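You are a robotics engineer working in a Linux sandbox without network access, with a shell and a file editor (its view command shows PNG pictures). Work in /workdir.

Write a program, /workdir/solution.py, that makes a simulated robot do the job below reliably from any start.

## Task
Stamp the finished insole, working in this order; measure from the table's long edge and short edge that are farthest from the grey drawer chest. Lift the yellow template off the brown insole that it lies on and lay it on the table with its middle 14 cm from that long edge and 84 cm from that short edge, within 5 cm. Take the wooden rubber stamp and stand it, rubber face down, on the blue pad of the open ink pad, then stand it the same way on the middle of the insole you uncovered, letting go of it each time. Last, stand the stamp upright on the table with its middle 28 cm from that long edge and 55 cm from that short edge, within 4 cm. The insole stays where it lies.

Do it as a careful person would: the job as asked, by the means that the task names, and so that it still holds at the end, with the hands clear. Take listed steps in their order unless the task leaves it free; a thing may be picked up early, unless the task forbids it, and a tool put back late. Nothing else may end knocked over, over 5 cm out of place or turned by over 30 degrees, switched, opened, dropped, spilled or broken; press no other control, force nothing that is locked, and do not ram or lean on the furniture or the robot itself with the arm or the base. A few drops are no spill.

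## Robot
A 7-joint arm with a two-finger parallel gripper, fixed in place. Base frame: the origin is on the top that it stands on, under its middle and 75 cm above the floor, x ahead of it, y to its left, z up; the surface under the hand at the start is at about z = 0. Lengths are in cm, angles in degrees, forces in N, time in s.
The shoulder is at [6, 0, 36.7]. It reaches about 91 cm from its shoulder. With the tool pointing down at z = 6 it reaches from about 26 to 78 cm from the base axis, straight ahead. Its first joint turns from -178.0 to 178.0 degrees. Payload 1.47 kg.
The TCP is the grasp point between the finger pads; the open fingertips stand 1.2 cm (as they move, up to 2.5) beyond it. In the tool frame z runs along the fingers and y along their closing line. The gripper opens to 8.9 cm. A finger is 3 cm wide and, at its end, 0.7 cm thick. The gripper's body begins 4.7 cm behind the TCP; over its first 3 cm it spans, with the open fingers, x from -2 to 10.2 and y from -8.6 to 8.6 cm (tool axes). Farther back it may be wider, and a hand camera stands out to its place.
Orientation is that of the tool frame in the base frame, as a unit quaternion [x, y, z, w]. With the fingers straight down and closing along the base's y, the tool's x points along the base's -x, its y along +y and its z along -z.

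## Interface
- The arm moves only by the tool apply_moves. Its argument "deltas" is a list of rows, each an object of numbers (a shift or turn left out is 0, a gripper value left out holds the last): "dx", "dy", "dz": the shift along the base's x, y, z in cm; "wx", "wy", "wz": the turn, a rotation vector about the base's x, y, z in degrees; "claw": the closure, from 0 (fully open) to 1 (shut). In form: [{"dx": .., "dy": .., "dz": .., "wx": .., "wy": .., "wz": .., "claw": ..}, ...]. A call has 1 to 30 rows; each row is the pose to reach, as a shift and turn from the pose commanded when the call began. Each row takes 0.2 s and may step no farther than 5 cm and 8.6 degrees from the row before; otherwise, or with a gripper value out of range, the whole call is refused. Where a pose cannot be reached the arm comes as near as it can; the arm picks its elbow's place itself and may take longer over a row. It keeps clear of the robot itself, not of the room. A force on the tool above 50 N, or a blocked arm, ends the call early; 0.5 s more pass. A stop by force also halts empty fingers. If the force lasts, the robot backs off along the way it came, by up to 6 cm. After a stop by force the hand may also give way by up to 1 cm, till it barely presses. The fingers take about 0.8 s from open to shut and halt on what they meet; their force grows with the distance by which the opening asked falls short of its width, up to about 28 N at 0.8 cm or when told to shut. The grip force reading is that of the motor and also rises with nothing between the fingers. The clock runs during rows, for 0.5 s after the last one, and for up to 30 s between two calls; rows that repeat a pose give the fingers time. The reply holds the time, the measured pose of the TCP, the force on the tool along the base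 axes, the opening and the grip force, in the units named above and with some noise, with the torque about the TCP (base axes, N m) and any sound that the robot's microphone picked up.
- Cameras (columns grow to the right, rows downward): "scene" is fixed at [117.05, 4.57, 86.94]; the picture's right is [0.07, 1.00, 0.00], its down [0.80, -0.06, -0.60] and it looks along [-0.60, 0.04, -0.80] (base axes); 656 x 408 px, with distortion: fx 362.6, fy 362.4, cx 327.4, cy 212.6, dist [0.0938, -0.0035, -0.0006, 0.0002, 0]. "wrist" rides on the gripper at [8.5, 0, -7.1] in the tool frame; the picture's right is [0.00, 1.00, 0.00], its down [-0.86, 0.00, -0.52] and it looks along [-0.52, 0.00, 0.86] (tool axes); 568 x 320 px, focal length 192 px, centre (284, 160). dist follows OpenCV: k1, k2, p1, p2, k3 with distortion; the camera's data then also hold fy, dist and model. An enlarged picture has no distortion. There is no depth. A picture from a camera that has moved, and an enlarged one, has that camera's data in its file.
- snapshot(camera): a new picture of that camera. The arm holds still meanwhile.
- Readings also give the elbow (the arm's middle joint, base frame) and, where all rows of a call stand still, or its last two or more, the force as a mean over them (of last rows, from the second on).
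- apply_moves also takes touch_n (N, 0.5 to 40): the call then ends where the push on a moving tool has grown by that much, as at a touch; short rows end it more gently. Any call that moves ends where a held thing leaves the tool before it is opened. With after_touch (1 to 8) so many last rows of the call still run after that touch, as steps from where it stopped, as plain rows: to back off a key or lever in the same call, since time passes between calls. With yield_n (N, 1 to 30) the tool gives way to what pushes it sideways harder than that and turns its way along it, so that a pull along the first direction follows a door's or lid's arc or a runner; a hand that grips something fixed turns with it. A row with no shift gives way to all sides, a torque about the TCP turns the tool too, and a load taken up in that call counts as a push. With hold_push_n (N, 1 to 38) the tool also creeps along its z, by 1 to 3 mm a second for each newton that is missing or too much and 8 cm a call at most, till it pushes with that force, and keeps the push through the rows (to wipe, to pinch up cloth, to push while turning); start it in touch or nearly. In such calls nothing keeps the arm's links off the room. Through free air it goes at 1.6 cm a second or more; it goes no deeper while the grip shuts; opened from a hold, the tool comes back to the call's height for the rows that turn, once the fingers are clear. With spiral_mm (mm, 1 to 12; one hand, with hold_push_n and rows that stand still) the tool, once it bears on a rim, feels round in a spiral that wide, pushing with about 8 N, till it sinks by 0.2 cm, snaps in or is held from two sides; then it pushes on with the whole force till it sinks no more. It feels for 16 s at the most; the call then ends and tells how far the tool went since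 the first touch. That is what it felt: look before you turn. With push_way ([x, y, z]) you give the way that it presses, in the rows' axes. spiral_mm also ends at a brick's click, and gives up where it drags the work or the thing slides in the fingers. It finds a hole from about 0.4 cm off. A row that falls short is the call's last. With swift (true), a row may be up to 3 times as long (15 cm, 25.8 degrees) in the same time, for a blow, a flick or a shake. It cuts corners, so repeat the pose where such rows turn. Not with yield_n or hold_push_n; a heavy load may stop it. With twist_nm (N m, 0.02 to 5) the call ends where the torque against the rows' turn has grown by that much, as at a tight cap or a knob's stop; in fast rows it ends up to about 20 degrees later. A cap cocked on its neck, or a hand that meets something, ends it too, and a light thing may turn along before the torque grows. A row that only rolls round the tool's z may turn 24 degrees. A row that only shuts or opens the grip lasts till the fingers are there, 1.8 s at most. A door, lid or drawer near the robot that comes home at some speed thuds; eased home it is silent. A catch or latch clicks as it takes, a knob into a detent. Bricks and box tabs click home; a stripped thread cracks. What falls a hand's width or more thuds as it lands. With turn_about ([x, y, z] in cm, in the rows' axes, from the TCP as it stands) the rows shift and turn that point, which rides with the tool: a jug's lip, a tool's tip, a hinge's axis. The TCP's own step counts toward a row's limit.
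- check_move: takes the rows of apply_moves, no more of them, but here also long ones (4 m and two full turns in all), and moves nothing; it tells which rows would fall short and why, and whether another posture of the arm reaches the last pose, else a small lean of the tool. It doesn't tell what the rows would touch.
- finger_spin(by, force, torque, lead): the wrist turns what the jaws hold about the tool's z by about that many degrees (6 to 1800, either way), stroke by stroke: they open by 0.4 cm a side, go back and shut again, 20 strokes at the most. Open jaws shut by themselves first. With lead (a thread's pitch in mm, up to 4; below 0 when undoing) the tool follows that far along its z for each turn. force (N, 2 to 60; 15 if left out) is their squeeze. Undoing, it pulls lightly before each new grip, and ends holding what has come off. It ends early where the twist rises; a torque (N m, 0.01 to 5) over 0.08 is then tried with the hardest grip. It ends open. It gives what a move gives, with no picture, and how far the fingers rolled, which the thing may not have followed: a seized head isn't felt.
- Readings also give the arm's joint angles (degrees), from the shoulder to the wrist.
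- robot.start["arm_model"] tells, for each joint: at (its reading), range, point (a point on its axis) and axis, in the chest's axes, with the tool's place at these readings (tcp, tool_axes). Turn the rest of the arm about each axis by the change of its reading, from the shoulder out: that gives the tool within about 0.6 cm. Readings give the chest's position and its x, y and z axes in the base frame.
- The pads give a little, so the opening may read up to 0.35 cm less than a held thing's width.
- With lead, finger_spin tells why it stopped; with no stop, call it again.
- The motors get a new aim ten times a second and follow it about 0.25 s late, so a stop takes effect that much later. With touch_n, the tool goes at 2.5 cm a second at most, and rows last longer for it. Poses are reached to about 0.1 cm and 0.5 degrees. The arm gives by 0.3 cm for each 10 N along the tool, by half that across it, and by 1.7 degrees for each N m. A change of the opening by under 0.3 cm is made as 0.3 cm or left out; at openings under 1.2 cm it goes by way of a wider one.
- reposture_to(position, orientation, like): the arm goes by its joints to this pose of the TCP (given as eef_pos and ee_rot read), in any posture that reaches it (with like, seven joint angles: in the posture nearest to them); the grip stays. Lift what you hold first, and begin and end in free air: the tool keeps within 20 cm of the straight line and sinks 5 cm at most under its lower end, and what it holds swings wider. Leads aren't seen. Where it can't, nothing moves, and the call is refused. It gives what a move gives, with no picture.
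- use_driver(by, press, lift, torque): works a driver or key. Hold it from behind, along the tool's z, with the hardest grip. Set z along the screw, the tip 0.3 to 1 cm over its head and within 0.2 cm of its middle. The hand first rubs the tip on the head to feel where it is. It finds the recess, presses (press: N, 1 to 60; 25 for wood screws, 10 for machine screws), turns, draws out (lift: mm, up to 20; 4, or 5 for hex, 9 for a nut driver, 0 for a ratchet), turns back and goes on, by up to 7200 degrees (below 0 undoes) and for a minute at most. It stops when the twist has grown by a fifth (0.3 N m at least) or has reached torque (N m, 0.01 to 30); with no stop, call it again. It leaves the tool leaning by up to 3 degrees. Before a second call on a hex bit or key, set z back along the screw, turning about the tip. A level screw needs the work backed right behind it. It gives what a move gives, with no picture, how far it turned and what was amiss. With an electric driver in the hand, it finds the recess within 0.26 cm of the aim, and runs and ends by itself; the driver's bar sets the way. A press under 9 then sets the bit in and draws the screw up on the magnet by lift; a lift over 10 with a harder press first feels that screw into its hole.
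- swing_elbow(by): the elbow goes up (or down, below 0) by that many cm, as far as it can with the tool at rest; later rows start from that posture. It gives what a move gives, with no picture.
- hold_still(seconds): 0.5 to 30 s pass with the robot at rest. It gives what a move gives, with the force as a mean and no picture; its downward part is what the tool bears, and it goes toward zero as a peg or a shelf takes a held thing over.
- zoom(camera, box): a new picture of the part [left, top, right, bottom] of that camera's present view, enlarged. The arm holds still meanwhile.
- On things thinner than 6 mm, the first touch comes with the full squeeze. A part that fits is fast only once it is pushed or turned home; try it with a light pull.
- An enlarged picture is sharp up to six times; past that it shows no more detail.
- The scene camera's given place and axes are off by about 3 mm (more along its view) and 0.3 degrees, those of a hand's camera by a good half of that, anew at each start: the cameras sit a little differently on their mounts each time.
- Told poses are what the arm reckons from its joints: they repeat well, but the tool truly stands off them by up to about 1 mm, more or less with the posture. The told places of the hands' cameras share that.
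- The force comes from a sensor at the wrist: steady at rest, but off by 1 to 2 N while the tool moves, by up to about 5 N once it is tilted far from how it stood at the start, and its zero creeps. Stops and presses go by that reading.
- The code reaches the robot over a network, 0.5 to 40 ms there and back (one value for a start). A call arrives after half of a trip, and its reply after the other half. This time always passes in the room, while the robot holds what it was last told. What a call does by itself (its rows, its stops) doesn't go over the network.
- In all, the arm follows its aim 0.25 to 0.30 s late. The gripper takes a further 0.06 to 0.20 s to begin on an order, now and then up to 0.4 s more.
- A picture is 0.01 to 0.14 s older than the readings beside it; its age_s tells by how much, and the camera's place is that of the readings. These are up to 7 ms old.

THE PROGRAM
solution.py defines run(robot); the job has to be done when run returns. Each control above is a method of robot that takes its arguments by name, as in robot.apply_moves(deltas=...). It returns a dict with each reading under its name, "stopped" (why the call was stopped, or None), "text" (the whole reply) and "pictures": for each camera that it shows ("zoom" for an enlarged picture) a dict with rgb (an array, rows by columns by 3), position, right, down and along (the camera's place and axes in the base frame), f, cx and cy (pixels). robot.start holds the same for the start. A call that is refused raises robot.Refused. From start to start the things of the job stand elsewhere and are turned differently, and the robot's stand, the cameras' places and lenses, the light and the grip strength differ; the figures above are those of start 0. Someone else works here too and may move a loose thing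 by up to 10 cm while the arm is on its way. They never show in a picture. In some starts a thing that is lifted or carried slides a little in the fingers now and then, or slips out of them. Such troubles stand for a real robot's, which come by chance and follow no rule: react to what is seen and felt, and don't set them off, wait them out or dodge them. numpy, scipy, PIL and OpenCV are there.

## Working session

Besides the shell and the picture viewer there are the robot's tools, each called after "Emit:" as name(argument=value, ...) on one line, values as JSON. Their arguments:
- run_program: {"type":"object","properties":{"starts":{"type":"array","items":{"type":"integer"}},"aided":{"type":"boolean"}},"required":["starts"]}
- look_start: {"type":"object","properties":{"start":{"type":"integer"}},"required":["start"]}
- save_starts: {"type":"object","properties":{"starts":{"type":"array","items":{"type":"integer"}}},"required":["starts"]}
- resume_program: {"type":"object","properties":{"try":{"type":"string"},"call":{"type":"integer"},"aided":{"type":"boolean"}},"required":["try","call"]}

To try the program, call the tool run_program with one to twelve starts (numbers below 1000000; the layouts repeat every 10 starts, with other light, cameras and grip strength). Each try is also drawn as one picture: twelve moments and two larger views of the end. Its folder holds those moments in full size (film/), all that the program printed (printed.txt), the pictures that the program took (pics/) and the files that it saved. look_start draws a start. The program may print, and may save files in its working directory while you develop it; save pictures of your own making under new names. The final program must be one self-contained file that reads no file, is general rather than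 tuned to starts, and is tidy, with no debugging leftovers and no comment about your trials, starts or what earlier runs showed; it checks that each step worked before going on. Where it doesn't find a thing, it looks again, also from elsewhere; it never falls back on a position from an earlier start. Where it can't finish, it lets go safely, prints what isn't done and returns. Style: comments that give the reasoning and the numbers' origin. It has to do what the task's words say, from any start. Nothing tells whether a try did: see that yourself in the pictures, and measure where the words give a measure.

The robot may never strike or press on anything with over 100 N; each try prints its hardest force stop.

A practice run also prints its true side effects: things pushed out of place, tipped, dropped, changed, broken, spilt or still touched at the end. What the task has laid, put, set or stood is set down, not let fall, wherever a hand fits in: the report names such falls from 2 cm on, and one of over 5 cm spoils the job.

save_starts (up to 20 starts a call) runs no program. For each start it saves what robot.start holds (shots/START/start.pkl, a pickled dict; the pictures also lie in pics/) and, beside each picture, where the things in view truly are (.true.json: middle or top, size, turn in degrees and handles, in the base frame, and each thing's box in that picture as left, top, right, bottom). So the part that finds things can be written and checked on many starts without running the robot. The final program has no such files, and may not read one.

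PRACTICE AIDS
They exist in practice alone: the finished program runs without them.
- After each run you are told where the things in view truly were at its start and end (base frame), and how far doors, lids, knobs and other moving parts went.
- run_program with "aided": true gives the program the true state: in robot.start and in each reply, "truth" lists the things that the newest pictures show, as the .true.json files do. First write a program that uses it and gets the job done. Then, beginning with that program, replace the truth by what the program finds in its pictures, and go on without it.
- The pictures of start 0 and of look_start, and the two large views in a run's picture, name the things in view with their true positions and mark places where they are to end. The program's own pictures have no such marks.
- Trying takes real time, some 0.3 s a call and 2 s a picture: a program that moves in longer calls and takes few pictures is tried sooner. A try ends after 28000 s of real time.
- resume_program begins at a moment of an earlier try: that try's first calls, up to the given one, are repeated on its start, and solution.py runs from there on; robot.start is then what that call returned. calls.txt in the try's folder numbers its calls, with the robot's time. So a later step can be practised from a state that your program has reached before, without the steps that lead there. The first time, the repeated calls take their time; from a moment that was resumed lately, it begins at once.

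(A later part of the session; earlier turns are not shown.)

```bash
cd /workdir && cat src/c_job.py
```

```text
# ---------------------------------------------------------------- the arm

def tool(position, yaw, lean=0.0):
    """A hand pose with level jaws.  The camera looks toward `yaw`; `lean` tips the fingers that way."""
    return frame(position, yaw, 180 - lean)


def wrist_turn(pose):
    """The hand's yaw against the arm's own direction: 180 is the middle of the last joint's range."""
    return (heading(pose[:, 1]) - 90 - heading(pose[:3, 3] - SHOULDER)) % 360


def hand_yaw(pose):
    """The hand's yaw, counted so that turning from one to another never meets the wrist's stop."""
    return heading(pose[:3, 3] - SHOULDER) + wrist_turn(pose)


def between(a, b, pace, turn):
    """Hand poses on the way from a to b, at most `pace` cm and `turn` degrees apart; b is the last."""
    yaw_a, yaw_b = hand_yaw(a), hand_yaw(b)
    rest = frame(yaw=-yaw_a) @ a
    lean = turn_between(rest, frame(yaw=-yaw_b) @ b)
    shift = b[:3, 3] - a[:3, 3]
    count = int(max(np.linalg.norm(shift) / pace, (abs(yaw_b - yaw_a) + np.linalg.norm(lean)) / turn)) + 1
    poses = []
    for share in np.arange(1, count + 1) / count:
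        pose = frame(a[:3, 3] + share * shift, yaw_a + share * (yaw_b - yaw_a))
        pose[:3, :3] = pose[:3, :3] @ Rotation.from_rotvec(share * lean, degrees=True).as_matrix() @ rest[:3, :3]
        poses.append(pose)
    return poses


def strain(pose):
    """A cost for hand poses near the end of the arm's reach or of its last joint's range."""
    # From the arm's model: joint 6 is 7.6 cm off the tool's axis, and upper arm and forearm
    # stretch to 65 cm.
    wrist = placed(pose, WRIST) - SHOULDER
    along = wrist @ pose[:3, 2]
    stretch = np.hypot(along, np.linalg.norm(wrist - along * pose[:3, 2]) - 7.6)
    return (2 * max(stretch - 62, 0) + 0.2 * max(abs(wrist_turn(pose) - 180) - 140, 0)
            + 0.02 * (180 - tilt(pose)))


def hand_points(opening):
    """Points on the outside of the hand, in the tool frame: fingertips, knuckles, camera, wrist."""
    half = opening / 2
    return np.vstack([box([-1.5, 1.5], [-half - 0.7, half + 0.7], [finger_reach(opening)]),
                      box([-2, 2], [-half - 4.2, half + 4.2], [-4.7]),
                      box([5, 10.2], [-3, 0, 3], [-4.7]),
                      box([-5, 0, 5], [-5, 0, 5], [-12, -18]),
                      box([-11, 0, 11], [-11, 0, 11], WRIST[2:])])


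def backed(pose, by):
    return shifted(pose, -by * pose[:3, 2])


class Hand:
    """The robot's controls in terms of poses."""

    def __init__(self, robot):
        self.robot = robot
        self.mount_error = np.zeros(6)
        self.read(robot.start)

    def read(self, reply):
        self.pose = frame(reply['eef_pos'])
        self.pose[:3, :3] = Rotation.from_quat(reply['ee_rot']).as_matrix()
        self.opening, self.squeeze = reply['grip_width'], reply['grip_force']
        self.elbow, self.stopped = np.array(reply['elbow']), reply['stopped'] or ''
        self.push = reply['wrist_force'][2]

    def rows(self, poses):
        return [dict(zip(('dx', 'dy', 'dz', 'wx', 'wy', 'wz'),
                         map(float, [*(pose - self.pose)[:3, 3], *turn_between(self.pose, pose)])))
                for pose in poses]

    def way(self, goals, pace, turn):
        return [pose for a, b in zip([self.pose, *goals], goals) for pose in between(a, b, pace, turn)]

    def move(self, *goals, pace=4.0, turn=7.0, **options):
        """Go through these poses by `pace` cm a row; tells whether the hand got to the last."""
        poses = self.way(goals, pace, turn)
        size = 30 if options else 8                 # a touch needs one call; else the elbow is watched
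        for first in range(0, len(poses), size):
            part = poses[first:first + size]
            self.read(self.robot.apply_moves(deltas=self.rows(part), **options))
            if (self.stopped or np.linalg.norm((part[-1] - self.pose)[:3, 3]) > 0.7
                    or np.linalg.norm(turn_between(self.pose, part[-1])) > 4):
                return False
            if not options:
                self.raise_elbow()
        return True

    def raise_elbow(self):
        """Left to itself the elbow wanders out sideways, where it could meet a lamp or a post."""
        sideways = direction(heading(placed(self.pose, WRIST) - SHOULDER) + 90)
        if abs((self.elbow - SHOULDER) @ sideways) > 10:
            self.read(self.robot.swing_elbow(by=20))

    def overhead(self, goal):
        """The way to a pose over the top of everything."""
        return [shifted(pose, [0, 0, max(TRAVEL_HEIGHT - pose[2, 3], 0)]) for pose in (self.pose, goal)] + [goal]

    def travel(self, goal):
        """Go over the top, anew from a plain posture if need be, and come down feeling for a touch."""
        if not self.move(*self.overhead(goal)[:2]):
            self.home()
            if not self.move(*self.overhead(goal)[:2]):
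                return False
        return goal[2, 3] >= TRAVEL_HEIGHT or self.move(goal, pace=1, touch_n=6)

    def can_reach(self, goals):
        try:
            return 'fall short' not in self.robot.check_move(deltas=self.rows(self.way(goals, 100, 60)))['text']
        except self.robot.Refused:                  # too long a way to be checked, or to be worth going
            return False

    def jaws(self, opening):
        """Open to this width; 0 shuts them with full force."""
        self.read(self.robot.apply_moves(deltas=[{'claw': float(np.clip(1 - opening / 8.9, 0, 1))}]))

    def home(self):
        """Rise, and take a plain posture: elbow up, wrist in the middle of its range."""
        self.move(shifted(self.pose, [0, 0, max(34 - self.pose[2, 3], 0)]))
        goal = tool([45, 10, 38], 100)
        try:
            self.read(self.robot.reposture_to(
                position=goal[:3, 3].tolist(), orientation=Rotation.from_matrix(goal[:3, :3]).as_quat().tolist(),
                like=[13, -12, 0, 122, 0, 68, 93]))
        except self.robot.Refused:
            self.move(goal)

    def look(self):
        picture = self.robot.snapshot(camera='wrist')['pictures']['wrist']
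        return View(picture, self.pose, self.opening, self.mount_error)


# ---------------------------------------------------------------- grips

def template_grips(pose):
    """Hand poses for gripping the template by the edges of its waist, between the lugs.

    The plate is only 0.45 cm over the lugs' feet, so the fingertips go down to 0.1 cm over them.
    Where one side lies on the insole, the hand rolls half as far again as the template does: one
    finger then reaches under the low edge while the other stays clear of the leather.
    """
    roll = np.degrees(np.arcsin(pose[2, 1]))
    waist = pose @ frame([2.2, 0.25, 0.1], roll=roll / 2)
    return [waist @ tool([0, 0, finger_reach(3.9)], yaw) for yaw in (0, 180)]


def stamp_grips(pose):
    """Hand poses for gripping the stamp by its knob, which is round: any yaw will do."""
    knob = placed(pose, [0, 0, 6.55])
    if tilt(pose) < 15:
        # Deep in the jaws, so that the knob is still between them if it slides down to the table.
        return [backed(tool(knob, yaw, lean), -0.4) for yaw in range(0, 360, 20) for lean in (0, -15, -30, -45)]
    # A fallen stamp is gripped across its handle; if it lies on end, the raised end of its block will do too.
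    spots = [knob] + [end for end in placed(pose, box([-1.8, 1.8], [0], [1.1])) if end[2] > 4]
    grips = []
    for spot, side, lean in itertools.product(spots, (0, 180), range(-65, 41, 15)):
        hand = tool(spot, heading(pose[:, 2]) + side, lean)
        if hand[:3, 2] @ pose[:3, 2] < 0.65:        # leaning over the block by 40 degrees at most
            # Near the table only the low corners of the fingertips take hold; they stay 0.2 cm off it.
            grips.append(hand if spot[2] > 4 else hand @ frame([-0.6 * np.sign(lean), 0, -1.8]))
    return grips


# grips:   how a thing can be gripped
# opening: of the jaws on the way in
# width:   what the shut jaws should find
# height:  of its underside on the way: low, so that a slip is only a short fall.  The template clears
#          the insole by 2.7 cm; the stamp clears the pad's rim by 1.6 cm, as much as it can slide unseen
# play:    how far its outline may seem to move in a firm hold, as the light on it changes
Handling = namedtuple('Handling', 'grips opening width height play')
HANDLING = {'template': Handling(template_grips, 5.1, 3.95, 3.5, 0.4),
            'stamp': Handling(stamp_grips, 6.2, 2.55, 3.2, 0.6)}


# ---------------------------------------------------------------- the job

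class Job:
    # (TCP, yaw, lean): from above, with both edges in view; then slanted, for the heights of things.
    SURVEY = [([60, 8, 45], 100, -15), ([48, -4, 34], 160, -25), ([70, 18, 27], 265, 10), ([38, 18, 27], 290, 10)]
    SWEEP = [(50 * direction(angle) + [0, 0, 42], angle + 180, -25) for angle in (45, 20, -5, -30)]

    def __init__(self, robot):
        self.hand = Hand(robot)
        self.clutter = Clutter()
        self.template, self.stamp, self.pad = make_template(), make_stamp(), make_pad()
        self.insole = self.corner = self.uncovered = self.template_goal = None
        self.holding = False

    # ---- looking

    def views_from(self, stations):
        views = []
        for position, yaw, lean in stations:
            self.hand.travel(tool(position, yaw, lean))
            views.append(self.hand.look())
            self.clutter.carve(views[-1])
        return views

    def views_of(self, place, yaw, height=TRAVEL_HEIGHT):
        """Two pictures from either side of a place.  At this lean the camera is 6.4 cm behind the TCP."""
        spots = [place[:2] + (6.4 * direction(yaw) + side * direction(yaw + 90))[:2] for side in (-11, 11)]
        # Within the arm's reach, and not so near its base that it has to fold up.
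        spots = [np.clip(np.linalg.norm(spot), 40, 78) * direction(heading(spot))[:2] for spot in spots]
        spots.sort(key=lambda spot: np.linalg.norm(spot - self.hand.pose[:2, 3]))
        return self.views_from(([*spot, height], yaw, -15) for spot in spots)

    def on_table(self, points):
        return (placed(np.linalg.inv(self.corner), points)[..., :2] < 0).all(-1)

    def in_reach(self, place):
        return self.on_table(place) and 20 < np.linalg.norm(place[:2]) < 97

    def place(self, distances):
        return placed(self.corner, [-distances[0], -distances[1], 0])

    def survey(self):
        self.hand.jaws(8.9)
        self.hand.home()
        views = self.views_from(self.SURVEY)
        self.hand.mount_error = calibrate(views)
        self.corner = find_corner(views)
        if self.corner is None:
            views += self.views_from(self.SWEEP)
            self.corner = find_corner(views)
        if self.corner is None:
            raise GiveUp("the table's edges were not found")
        for thing in (self.template, self.stamp, self.pad):
            thing.pose, match = thing.search(views, self.in_reach)
            if match < 0.6:
                self.seek(thing)
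        self.uncovered = self.template.centre()
        self.template_goal = self.clear_place_for_template()

    def seek(self, thing):
        """Look over the whole table for a thing that is not where it was thought to be."""
        for stations in (self.SWEEP, self.SURVEY):
            pose, match = thing.search(self.views_from(stations), self.in_reach)
            if match > 0.55:
                thing.pose = pose
                return
        raise GiveUp(f'the {thing.name} was not found')

    def update(self, thing, views):
        """Fit a thing where it was, else wherever else these views show it; tells whether they do."""
        pose, match = thing.fit(views, thing.pose)
        if match < 0.8:
            last = thing.centre()
            pose, match = thing.search(views, lambda place: np.linalg.norm(place - last) < 20, [(pose, match)])
        if match > 0.6:
            thing.pose = pose
        return match > 0.6

    def find(self, thing):
        """Measure a thing closely, wherever it is by now; gives the views."""
        for _ in range(4):
            aim = thing.centre()
            yaw = heading(aim - SHOULDER) + 180
            if thing is self.template:              # from both of its sides, which shows its roll
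                yaw += wrap(heading(thing.pose[:, 0]) - yaw, 180)
            views = self.views_of(aim, yaw)
            if not self.update(thing, views):
                self.seek(thing)
            elif np.linalg.norm(thing.centre() - aim) < 6:
                return views
        raise GiveUp(f'the {thing.name} could not be measured')

    def find_insole(self):
        yaw = heading(self.uncovered - SHOULDER) + 180
        for stations in ([(self.uncovered + 6.4 * direction(yaw) + [0, 0, 28], yaw, -15)], self.SWEEP, self.SURVEY):
            for view in self.views_from(stations):
                self.insole = measure_insole(view, self.uncovered)
                if self.insole:
                    self.clutter.exempt(self.insole)
                    return
        raise GiveUp('the uncovered insole was not found')

    # ---- planning

    def room(self, thing):
        """For each cell, how far it is from the table's edge and from everything but this thing."""
        taken = (self.clutter.height > 0) | ~self.on_table(self.clutter.cells[:, :, 0])
        for other in (self.template, self.stamp, self.insole):
            if other and other is not thing:
                taken |= self.clutter.footprint(other)
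        # The pad's open lid lies along one of its long sides.
        local = placed(np.linalg.inv(self.pad.pose), self.clutter.cells[:, :, 0])
        taken |= (abs(local[..., :2]) < [5.5, 10.8]).all(-1)
        # The stamp's last place stays empty until its turn has come.
        taken |= np.linalg.norm(self.clutter.cells[:, :, 0] - self.place(STAMP_PLACE), axis=2) < 3.5
        return ndimage.distance_transform_edt(~taken)

    def clear_place_for_template(self):
        """The task leaves its yaw free: turn it, and shift it by a little, to lie clear of everything."""
        room, yaw = self.room(self.template), heading(self.template.pose[:, 0])
        options = []
        for turn, dx, dy in itertools.product(range(-90, 91, 5), (-1, 0, 1), (-1, 0, 1)):
            pose = frame(self.place(TEMPLATE_PLACE) + [dx, dy, 0], yaw + turn)
            crowding = np.maximum(3 - room[self.clutter.index(placed(pose, self.template.points))], 0)
            options.append((0.1 * (crowding ** 2).sum() + 0.02 * abs(turn) + 0.3 * np.hypot(dx, dy), pose))
        return min(options, key=lambda option: option[0])[1]

    def righting_goals(self):
        """Poses for a fallen stamp on the roomiest bare table nearby: upright, or at least easier to right."""
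        cells, pose = self.clutter.cells[:, :, 0], self.stamp.pose
        merit = (np.minimum(self.room(self.stamp), 8) - 0.15 * np.linalg.norm(cells - self.stamp.centre(), axis=2)
                 - 0.3 * np.maximum(abs(np.linalg.norm(cells, axis=2) - 58) - 12, 0))
        spot = cells[np.unravel_index(merit.argmax(), merit.shape)]
        lying = frame(yaw=-heading(pose[:, 2])) @ pose
        # One that lay on its end is turned by a quarter turn only; from there it rocks onto its face.
        poses = [frame(yaw=yaw, pitch=-min(tilt(pose), 95)) @ lying for yaw in range(0, 360, 20)]
        if tilt(pose) > 80:
            # The hand that rights it comes from the knob's side, so the knob should not point away.
            poses += [frame(yaw=heading(-spot) + yaw) @ lying for yaw in range(-90, 91, 30)]
        return [self.stamp.resting(pose, spot, 0) for pose in poses]

    def route(self, thing, start, held, goal):
        """(cost, hand poses) for a load: up, then level in 4 cm steps, bowing out round what is in the way."""
        handling, end = HANDLING[thing.name], goal @ np.linalg.inv(held)
        straight = [shifted(pose, [0, 0, handling.height - thing.lowest(pose @ held)])
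                    for pose in (start, *between(start, end, 4.0, 25))]
        points = np.vstack([hand_points(handling.width), placed(held, thing.points[::4])])
        sideways = direction(heading((end - start)[:3, 3]) + 90)
        options = []
        for bow in (0, -3, 3, -6, 6, -9, 9):
            poses = [shifted(pose, bow * np.sin(angle) * sideways)
                     for pose, angle in zip(straight, np.linspace(0, np.pi, len(straight)))]
            costs = [self.clutter.risk(placed(pose, points)) + strain(pose) for pose in poses]
            options.append((max(costs) + np.mean(costs) + 0.1 * abs(bow), poses))
        return min(options, key=lambda option: option[0])

    def plan(self, thing, goals):
        """The grip and the goal that keep the hand farthest from trouble, as far as the arm can do them."""
        handling = HANDLING[thing.name]
        points = hand_points(handling.opening)
        self.clutter.update(beside=self.stamp if thing is self.template else self.template)

        def unease(pose):
            return strain(pose) + sum(self.clutter.risk(placed(at, points)) for at in (pose, backed(pose, 6)))

        pairs = []
        for grip in handling.grips(thing.pose):
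            held, options = np.linalg.inv(grip) @ thing.pose, []
            cost = unease(grip) + 0.002 * abs(wrist_turn(grip) - 180)
            for goal in goals:
                end = goal @ np.linalg.inv(held)
                more = unease(end) + 0.004 * abs(hand_yaw(end) - hand_yaw(grip))
                # A goal that leaves it lying costs a further grip.
                options.append((cost + more + 5 * (tilt(goal) > 45), grip, held, goal))
            pairs += sorted(options, key=lambda pair: pair[0])[:3]
        plans = []
        for cost, grip, held, goal in sorted(pairs, key=lambda pair: pair[0])[:25]:
            more, poses = self.route(thing, grip, held, goal)
            plans.append((cost + more, grip, goal, [grip, *poses, goal @ np.linalg.inv(held)]))
        for _, grip, goal, poses in sorted(plans, key=lambda plan: plan[0]):
            if self.hand.can_reach(self.hand.overhead(backed(grip, 6)) + poses):
                return grip, goal
        return None, None

    # ---- handling

    def take(self, thing, grip, views):
        """Close in on a thing and grip it; tells whether the jaws hold it as meant."""
        hand, handling = self.hand, HANDLING[thing.name]
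        hand.jaws(handling.opening)
        if not hand.travel(backed(grip, 6)):
            return False
        # A last look: someone may have moved it since.  If not, this close view refines its place.
        view = hand.look()
        if thing.match([view], thing.pose) < 0.55:
            return False
        nudge = (thing.centre(thing.fit([*views, view], thing.pose)[0]) - thing.centre()) * [1, 1, 0]
        grip, thing.pose = shifted(grip, nudge), shifted(thing.pose, nudge)
        # A little too far and back: whatever a fingertip may touch, it is then free to close over it.
        hand.move(backed(grip, 5.5), backed(grip, -0.25), pace=0.5, touch_n=4)
        hand.move(backed(hand.pose, 0.25))
        if np.linalg.norm((grip - hand.pose)[:3, 3]) > 0.6:
            return False
        hand.jaws(0)
        # The jaws have centred it along their closing line.
        line = grip[:3, 1]
        thing.pose = shifted(thing.pose, ((hand.pose - grip)[:3, 3] @ line) * line)
        self.holding = abs(hand.opening - handling.width) < 0.45
        return self.holding

    def carry(self, thing, goal, target):
        """Carry the held thing to the goal, which goes with the target, and lower it; False if it fell.

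        After a mishap it only goes on to the first bare place on its way, to be gripped anew.
        """
        start, yaw, until = thing.centre(), heading(goal[:, 0]), None

        def may_rest(pose):
            return (np.linalg.norm(([start, thing.centre(goal)] - thing.centre(pose))[:, :2], axis=1).min() < 1
                    or self.room(thing)[self.clutter.index(placed(pose, thing.points))].min() > 1)

        for _ in range(3):
            outcome = self.convey(thing, goal, until)
            if target:
                goal = frame(target.centre(), yaw + wrap(heading(target.pose[:, 0]) - yaw, 180))
            if outcome != 'mishap' or may_rest(thing.pose):
                break
            # However low it hangs by now, it touches something no higher than the pad's rim (1.6 cm).
            thing.pose, until = thing.resting(thing.pose, thing.centre(), 0.8), may_rest
        return outcome != 'fell'

    def convey(self, thing, goal, until):
        """Lift the held thing, move it step by step while all is well, and lower it till it touches."""
        hand, handling = self.hand, HANDLING[thing.name]
        held, width = np.linalg.inv(hand.pose) @ thing.pose, hand.opening
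        hold, outcome = Hold(thing, hand.look(), hand.pose), 'mishap'

        def lost():
            return hand.opening < width - 1.5 or 'left the tool' in hand.stopped

        _, poses = self.route(thing, hand.pose, held, goal)
        thing.base = 0.0
        for pose in poses:
            push = np.inf if pose is poses[0] else hand.push
            if not hand.move(pose, pace=1.2, turn=5) or lost():
                break
            view = hand.look()
            # A firm hold keeps the opening within one count (0.05 cm) and squeezes with 18 N or more,
            # and the upward push on a load that hangs free changes by under 1.5 N from step to step.
            if (hold.slide(view) > handling.play or abs(hand.opening - width) > 0.065
                    or hand.squeeze < 10 or hand.push - push > 1.8):
                print(f'The {thing.name} slid in the fingers.')
                break
            # Someone may move the pad or the insole, and so would a stamp that has slid down unseen.
            view.hide(hold.outline)
            if thing is self.stamp and (self.has_moved(self.pad, view) or self.has_moved(self.insole, view)):
                break
            if until and until(hand.pose @ held):
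                break
        else:
            outcome, thing.base = 'arrived', thing.lowest(goal)
        if not lost():
            self.lower(thing.lowest(hand.pose @ held))
        thing.pose = hand.pose @ held
        if lost():
            print(f'The {thing.name} slipped out of the fingers.')
            return 'fell'
        return outcome

    def has_moved(self, flat, view):
        """Whether this view clearly shows the pad or insole somewhere else; if so, its pose is renewed."""
        last, stayed = flat.centre(), flat.match([view], flat.pose)
        # From farther off the low camera sees it too aslant to tell.
        if np.linalg.norm((last - self.hand.pose[:3, 3])[:2]) > 15:
            return False
        if stayed > 0.7 or not flat.windows([view], flat.pose):
            return False
        pose, match = flat.search([view], lambda place: np.linalg.norm(place - last) < 15)
        if match < max(0.7, stayed + 0.2):
            return False
        print(f'The {flat.name} has moved.')
        flat.pose = pose
        return True

    def lower(self, height):
        """Go down slowly till the load touches; twice, since a moving sensor may feel a false touch."""
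        bottom = shifted(self.hand.pose, [0, 0, -height - 1])
        for _ in range(2):
            self.hand.move(bottom, pace=0.3, touch_n=3)
            if 'left the tool' in self.hand.stopped:
                return

    def let_go(self, opening):
        self.hand.jaws(opening)
        self.holding = False
        self.hand.move(backed(self.hand.pose, 6), pace=2)

    def bring(self, thing, goals, target=None):
        """Put a thing at one of the goals, which are given in the target's frame if there is one.

        Each round begins with a close look, so the step ends only when the thing is seen standing
        there by itself, and a slip, a miss or someone else's doing just makes for another round.
        A thing that fell is taken again and set down, even if it fell in the right place.
        """
        fell = False
        for tries_left in range(TRIES, -1, -1):
            views = self.find(thing)
            if target and np.linalg.norm(thing.centre() - target.centre()) < 15 and not self.update(target, views):
                self.find(target)
                views = self.find(thing)
            options = [target.pose @ goal for goal in goals] if target else goals
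            # No point of it more than 1.7 cm off: the stamp's face is then within the pad's felt.
            if min(thing.gap(thing.pose, goal) for goal in options) < 1.7 and not (fell and tries_left):
                return
            if not tries_left:
                break
            fallen = thing is self.stamp and tilt(thing.pose) >= 15
            grip, goal = self.plan(thing, self.righting_goals() if fallen else options)
            if grip is None:
                self.hand.home()
                continue
            if self.take(thing, grip, views):
                fell = not self.carry(thing, goal, None if fallen else target)
            self.let_go(HANDLING[thing.name].opening)
        raise GiveUp(f'the {thing.name} could not be put in its place')

    # ---- the steps of the task

    def lay_template(self):
        self.bring(self.template, [self.template_goal])

    def stand_stamp_on(self, target):
        """Lengthwise, so that the whole face bears on it."""
        self.bring(self.stamp, [frame(yaw=0), frame(yaw=180)], target)

    def stand_stamp_away(self):
        self.bring(self.stamp, [frame(self.place(STAMP_PLACE), yaw) for yaw in range(0, 360, 20)])

    def look_over(self):
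        """A last look from high above, and a remedy if someone has moved one of the two things."""
        for _ in range(3):
            views = self.views_from(self.SURVEY[:1])
            if self.template.match(views, self.template.pose) < 0.6:
                self.lay_template()
            elif self.stamp.match(views, self.stamp.pose) < 0.5:
                self.stand_stamp_away()
            else:
                return

    def stop_safely(self):
        if self.holding:
            self.lower(4.5)
            self.let_go(8.9)
        self.hand.move(self.hand.overhead(self.hand.pose)[0])


def run(robot):
    job = Job(robot)
    steps = [
        ('find the table and the things', job.survey),
        ('lay the template aside', job.lay_template),
        ('find the uncovered insole', job.find_insole),
        ('stand the stamp on the ink pad', lambda: job.stand_stamp_on(job.pad)),
        ('stand the stamp on the insole', lambda: job.stand_stamp_on(job.insole)),
        ('stand the stamp on the table', job.stand_stamp_away),
        ('see that template and stamp are still in their places', job.look_over),
    ]
    try:
        while steps:
            steps[0][1]()
            steps.pop(0)
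        print('The insole is stamped, and the template and the stamp are in their places.')
    except (GiveUp, robot.Refused) as reason:
        print(f'Stopped: {reason}.  Not done:', '; '.join(name for name, _ in steps))
        job.stop_safely()
```

```bash
cd /workdir && cat src/dev_give.py src/dev_inj.py src/dev.py; ls runs/025_start37; tail -12 runs/025_start37/calls.txt | cut -c1-900; tail -30 runs/025_start37/printed.txt | cut -c1-400
```

```text
# ======== on the layout whose stamp starts at x=76.6: force the wide searches, and a refusal while carrying
_G=dict(on=False,corner=True,n=0)
_oi2=Job.__init__
def _ni2(s,r):
    _oi2(s,r); _G['on']=any(t['name']=='rubber stamp' and abs(t['centre'][0]-76.6)<0.2 for t in r.start['truth'])
    if _G['on']: _S['left']=0
Job.__init__=_ni2
_ofc=find_corner
def find_corner(v):
    if _G['on'] and _G['corner']: _G['corner']=False; return None
    return _ofc(v)
_osv=Job.survey
def _nsv(s):
    _osv(s)
    if _G['on']: s.stamp.pose=shifted(s.stamp.pose,[-38,-35,0]); s.pad.pose=shifted(s.pad.pose,[12,14,0])
Job.survey=_nsv
_osa=Job.stand_stamp_away
def _nsa(s):
    if _G['on']:
        old=Hold.slide
        def f(h,v):
            _G['n']+=1
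            if _G['n']==3: raise s.hand.robot.Refused('provoked')
            return old(h,v)
        Hold.slide=f
    _osa(s)
Job.stand_stamp_away=_nsa

# ======== provoke drops and slides at awkward places
import random as _rnd
_S=dict(job=None,left=4,thing=None)
_oi=Job.__init__
def _ni(s,r): _oi(s,r); _S['job']=s; _rnd.seed(int(r.start['pictures']['wrist']['rgb'].sum()))
Job.__init__=_ni
_oc=Job.convey
def _nc(s,thing,*a,**k):
    _S['thing']=thing if tilt(thing.pose)<15 else None; _S['held']=np.linalg.inv(s.hand.pose)@thing.pose
    try: return _oc(s,thing,*a,**k)
    finally: _S['thing']=None
Job.convey=_nc
_om=Hand.move
def _nm(h,*goals,**k):
    j=_S['job']; th=_S['thing']
    if k.get('pace')==1.2 and th is j.stamp and _S['left']>0:
        f=_rnd.random(); mid=between(h.pose,goals[0],0.3,2); mid=mid[int(f*(len(mid)-1))]
        c=th.centre(mid@_S['held']); lp=abs(placed(np.linalg.inv(j.pad.pose),c))[:2]; li=abs(placed(np.linalg.inv(j.insole.pose),c))[:2]
        edge=1.5>max(lp[0]-5.3,lp[1]-3.4)>-1.5 or (lp[0]<5.3 and 3.4<lp[1]<11)
        edge2=1.2>max(li[0]-12.5,li[1]-3.8)>-1.2
        if (edge and _rnd.random()<0.8) or (edge2 and _rnd.random()<0.5):
            _S['left']-=1; _om(h,mid,**k); w=h.opening
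            if _rnd.random()<0.7:
                L('INJECT drop',c.round(1),'pad' if edge else 'insole'); h.jaws(w+0.45); h.jaws(0); return _om(h,*goals,**k) if h.opening>1 else False
            L('INJECT slide',c.round(1),'pad' if edge else 'insole'); top=h.pose.copy(); j.lower(4); low=h.pose[2,3]
            h.jaws(w+0.5); _om(h,shifted(h.pose,[0,0,min(top[2,3]-low-0.1,2.9)]),pace=1); h.jaws(0); _om(h,top,pace=1)
    return _om(h,*goals,**k)
Hand.move=_nm


# ======== dev harness
import pickle as _pk, builtins as _b, traceback as _tb
_LOG=open('log.txt','w',buffering=1)
def L(*a): _b.print(*a,file=_LOG)
def print(*a): L('!!',*a); _b.print(*a)
class Proxy:
    def __init__(s,r):
        s._r=r; s.start=r.start; s.Refused=r.Refused; s.T={}; s.n=0; s.c=0; s.last=r.start; s.note(r.start)
    def note(s,r):
        for t in r.get('truth',[]):
            n=t['name']+('_top' if 'top' in t else '')
            if n in('right marking template','rubber stamp','ink pad_top','right insole'):
                c=np.array(t.get('centre',t.get('top')))
                if n not in s.T or np.linalg.norm(c-s.T[n][0])>0.15 or abs(wrap(t['yaw']-s.T[n][1]))>2 or t.get('tilt')!=s.T[n][2]: L('      *',n[-8:],c,t['yaw'],t.get('tilt'))
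                s.T[n]=(c,t['yaw'],t.get('tilt'))
    def __getattr__(s,k):
        def f(**kw):
            s.c+=1; r=getattr(s._r,k)(**kw)
            if 'eef_pos' in r:
                s.last=r; H=frame(r['eef_pos']); H[:3,:3]=Rotation.from_quat(r['ee_rot']).as_matrix()
                L('  #%d'%s.c,k[:5],r['t'],r['eef_pos'],'y%.0f l%.0f'%(hand_yaw(H),180-tilt(H)),'F',r['wrist_force'],'w',r['grip_width'],r['grip_force'],'j',np.round(r['joint angles']).astype(int).tolist(),'E',np.round(r['elbow']).astype(int).tolist(),r['text'][:120].split('\n')[0] if k=='swing_elbow' else '',(r['stopped'] or '')[:90],[x for x in r if 'out of reach' in x or 'sound' in x])
            if k=='check_move': L('  #%d'%s.c,'check',r['text'][:150].replace('\n',' '))
            s.note(r)
            if k=='snapshot':
                _pk.dump(dict(pic=r['pictures']['wrist'],T=dict(s.T),p=s.last['eef_pos'],q=s.last['ee_rot'],w=s.last['grip_width']),open(f'd{s.n:03d}_pic.pkl','wb')); L('  #%d'%s.c,'pic',s.n); s.n+=1
            return r
        return f
def _ps(th,p):
    return 'None' if p is None else '%s ypr%s tilt %.0f'%(th.centre(p).round(2),Rotation.from_matrix(p[:3,:3]).as_euler('ZYX',degrees=True).round(),tilt(p))
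def _hs(p): return 'None' if p is None else '%s y%.0f l%.0f'%(p[:3,3].round(1),hand_yaw(p),180-tilt(p))
def _wrap(cls,name,show):
    old=getattr(cls,name)
    def new(self,*a,**k):
        r=old(self,*a,**k); m=show(self,a,r)
        if m: L(name.upper(),m)
        return r
    setattr(cls,name,new)
_wrap(Thing,'search',lambda s,a,r:(s.name,_ps(s,r[0]),round(float(r[1]),2)))
_wrap(Job,'update',lambda s,a,r:(a[0].name,_ps(a[0],a[0].pose),round(float(a[0].match(a[1],a[0].pose)),2)))
_wrap(Job,'plan',lambda s,a,r:(_hs(r[0]),_ps(a[0],r[1])))
_wrap(Job,'take',lambda s,a,r:(bool(r),_ps(a[0],a[0].pose)))
_wrap(Job,'survey',lambda s,a,r:(s.corner[:2,3].round(2),_ps(s.template,s.template_goal)))
_wrap(Job,'find_insole',lambda s,a,r:_ps(s.insole,s.insole.pose))
_wrap(Job,'bring',lambda s,a,r:('done',a[0].name,round(min(a[0].gap(a[0].pose,(a[2].pose@g if len(a)>2 else g)) for g in a[1]),2)))
_wrap(Hold,'slide',lambda s,a,r:'%.2f'%r)
_wrap(Thing,'match',lambda s,a,r:(s.name,round(float(r),2)) if len(a[0])==1 and a[1] is s.pose and (s.name in('stamp','template') or r<0.75) else None)
_run=run
def run(robot):
    try: _run(Proxy(robot))
    except Exception: L(_tb.format_exc()); raise
calls.txt
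d000_pic.pkl
d001_pic.pkl
d002_pic.pkl
d003_pic.pkl
d004_pic.pkl
d005_pic.pkl
d006_pic.pkl
d007_pic.pkl
d008_pic.pkl
d009_pic.pkl
d010_pic.pkl
d011_pic.pkl
d012_pic.pkl
d013_pic.pkl
d014_pic.pkl
d015_pic.pkl
d016_pic.pkl
d017_pic.pkl
d018_pic.pkl
d019_pic.pkl
d020_pic.pkl
d021_pic.pkl
d022_pic.pkl
d023_pic.pkl
d024_pic.pkl
d025_pic.pkl
d026_pic.pkl
d027_pic.pkl
d028_pic.pkl
d029_pic.pkl
d030_pic.pkl
d031_pic.pkl
d032_pic.pkl
d033_pic.pkl
d034_pic.pkl
d035_pic.pkl
d036_pic.pkl
d037_pic.pkl
d038_pic.pkl
d039_pic.pkl
d040_pic.pkl
d041_pic.pkl
d042_pic.pkl
d043_pic.pkl
d044_pic.pkl
d045_pic.pkl
d046_pic.pkl
d047_pic.pkl
d048_pic.pkl
d049_pic.pkl
d050_pic.pkl
d051_pic.pkl
d052_pic.pkl
d053_pic.pkl
d054_pic.pkl
d055_pic.pkl
d056_pic.pkl
d057_pic.pkl
d058_pic.pkl
d059_pic.pkl
d060_pic.pkl
d061_pic.pkl
d062_pic.pkl
d063_pic.pkl
d064_pic.pkl
d065_pic.pkl
film
film.png
log.txt
pics
printed.txt
solution.py
186 252.8 s snapshot
187 254.0 s apply_moves
188 254.1 s snapshot
189 255.4 s apply_moves
190 255.4 s snapshot
191 256.8 s apply_moves
192 256.9 s snapshot
193 259.5 s apply_moves
194 260.6 s apply_moves
195 262.0 s apply_moves
196 263.2 s apply_moves
197 264.4 s apply_moves
Stopped: provoked.  Not done: stand the stamp on the table; see that template and stamp are still in their places
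```

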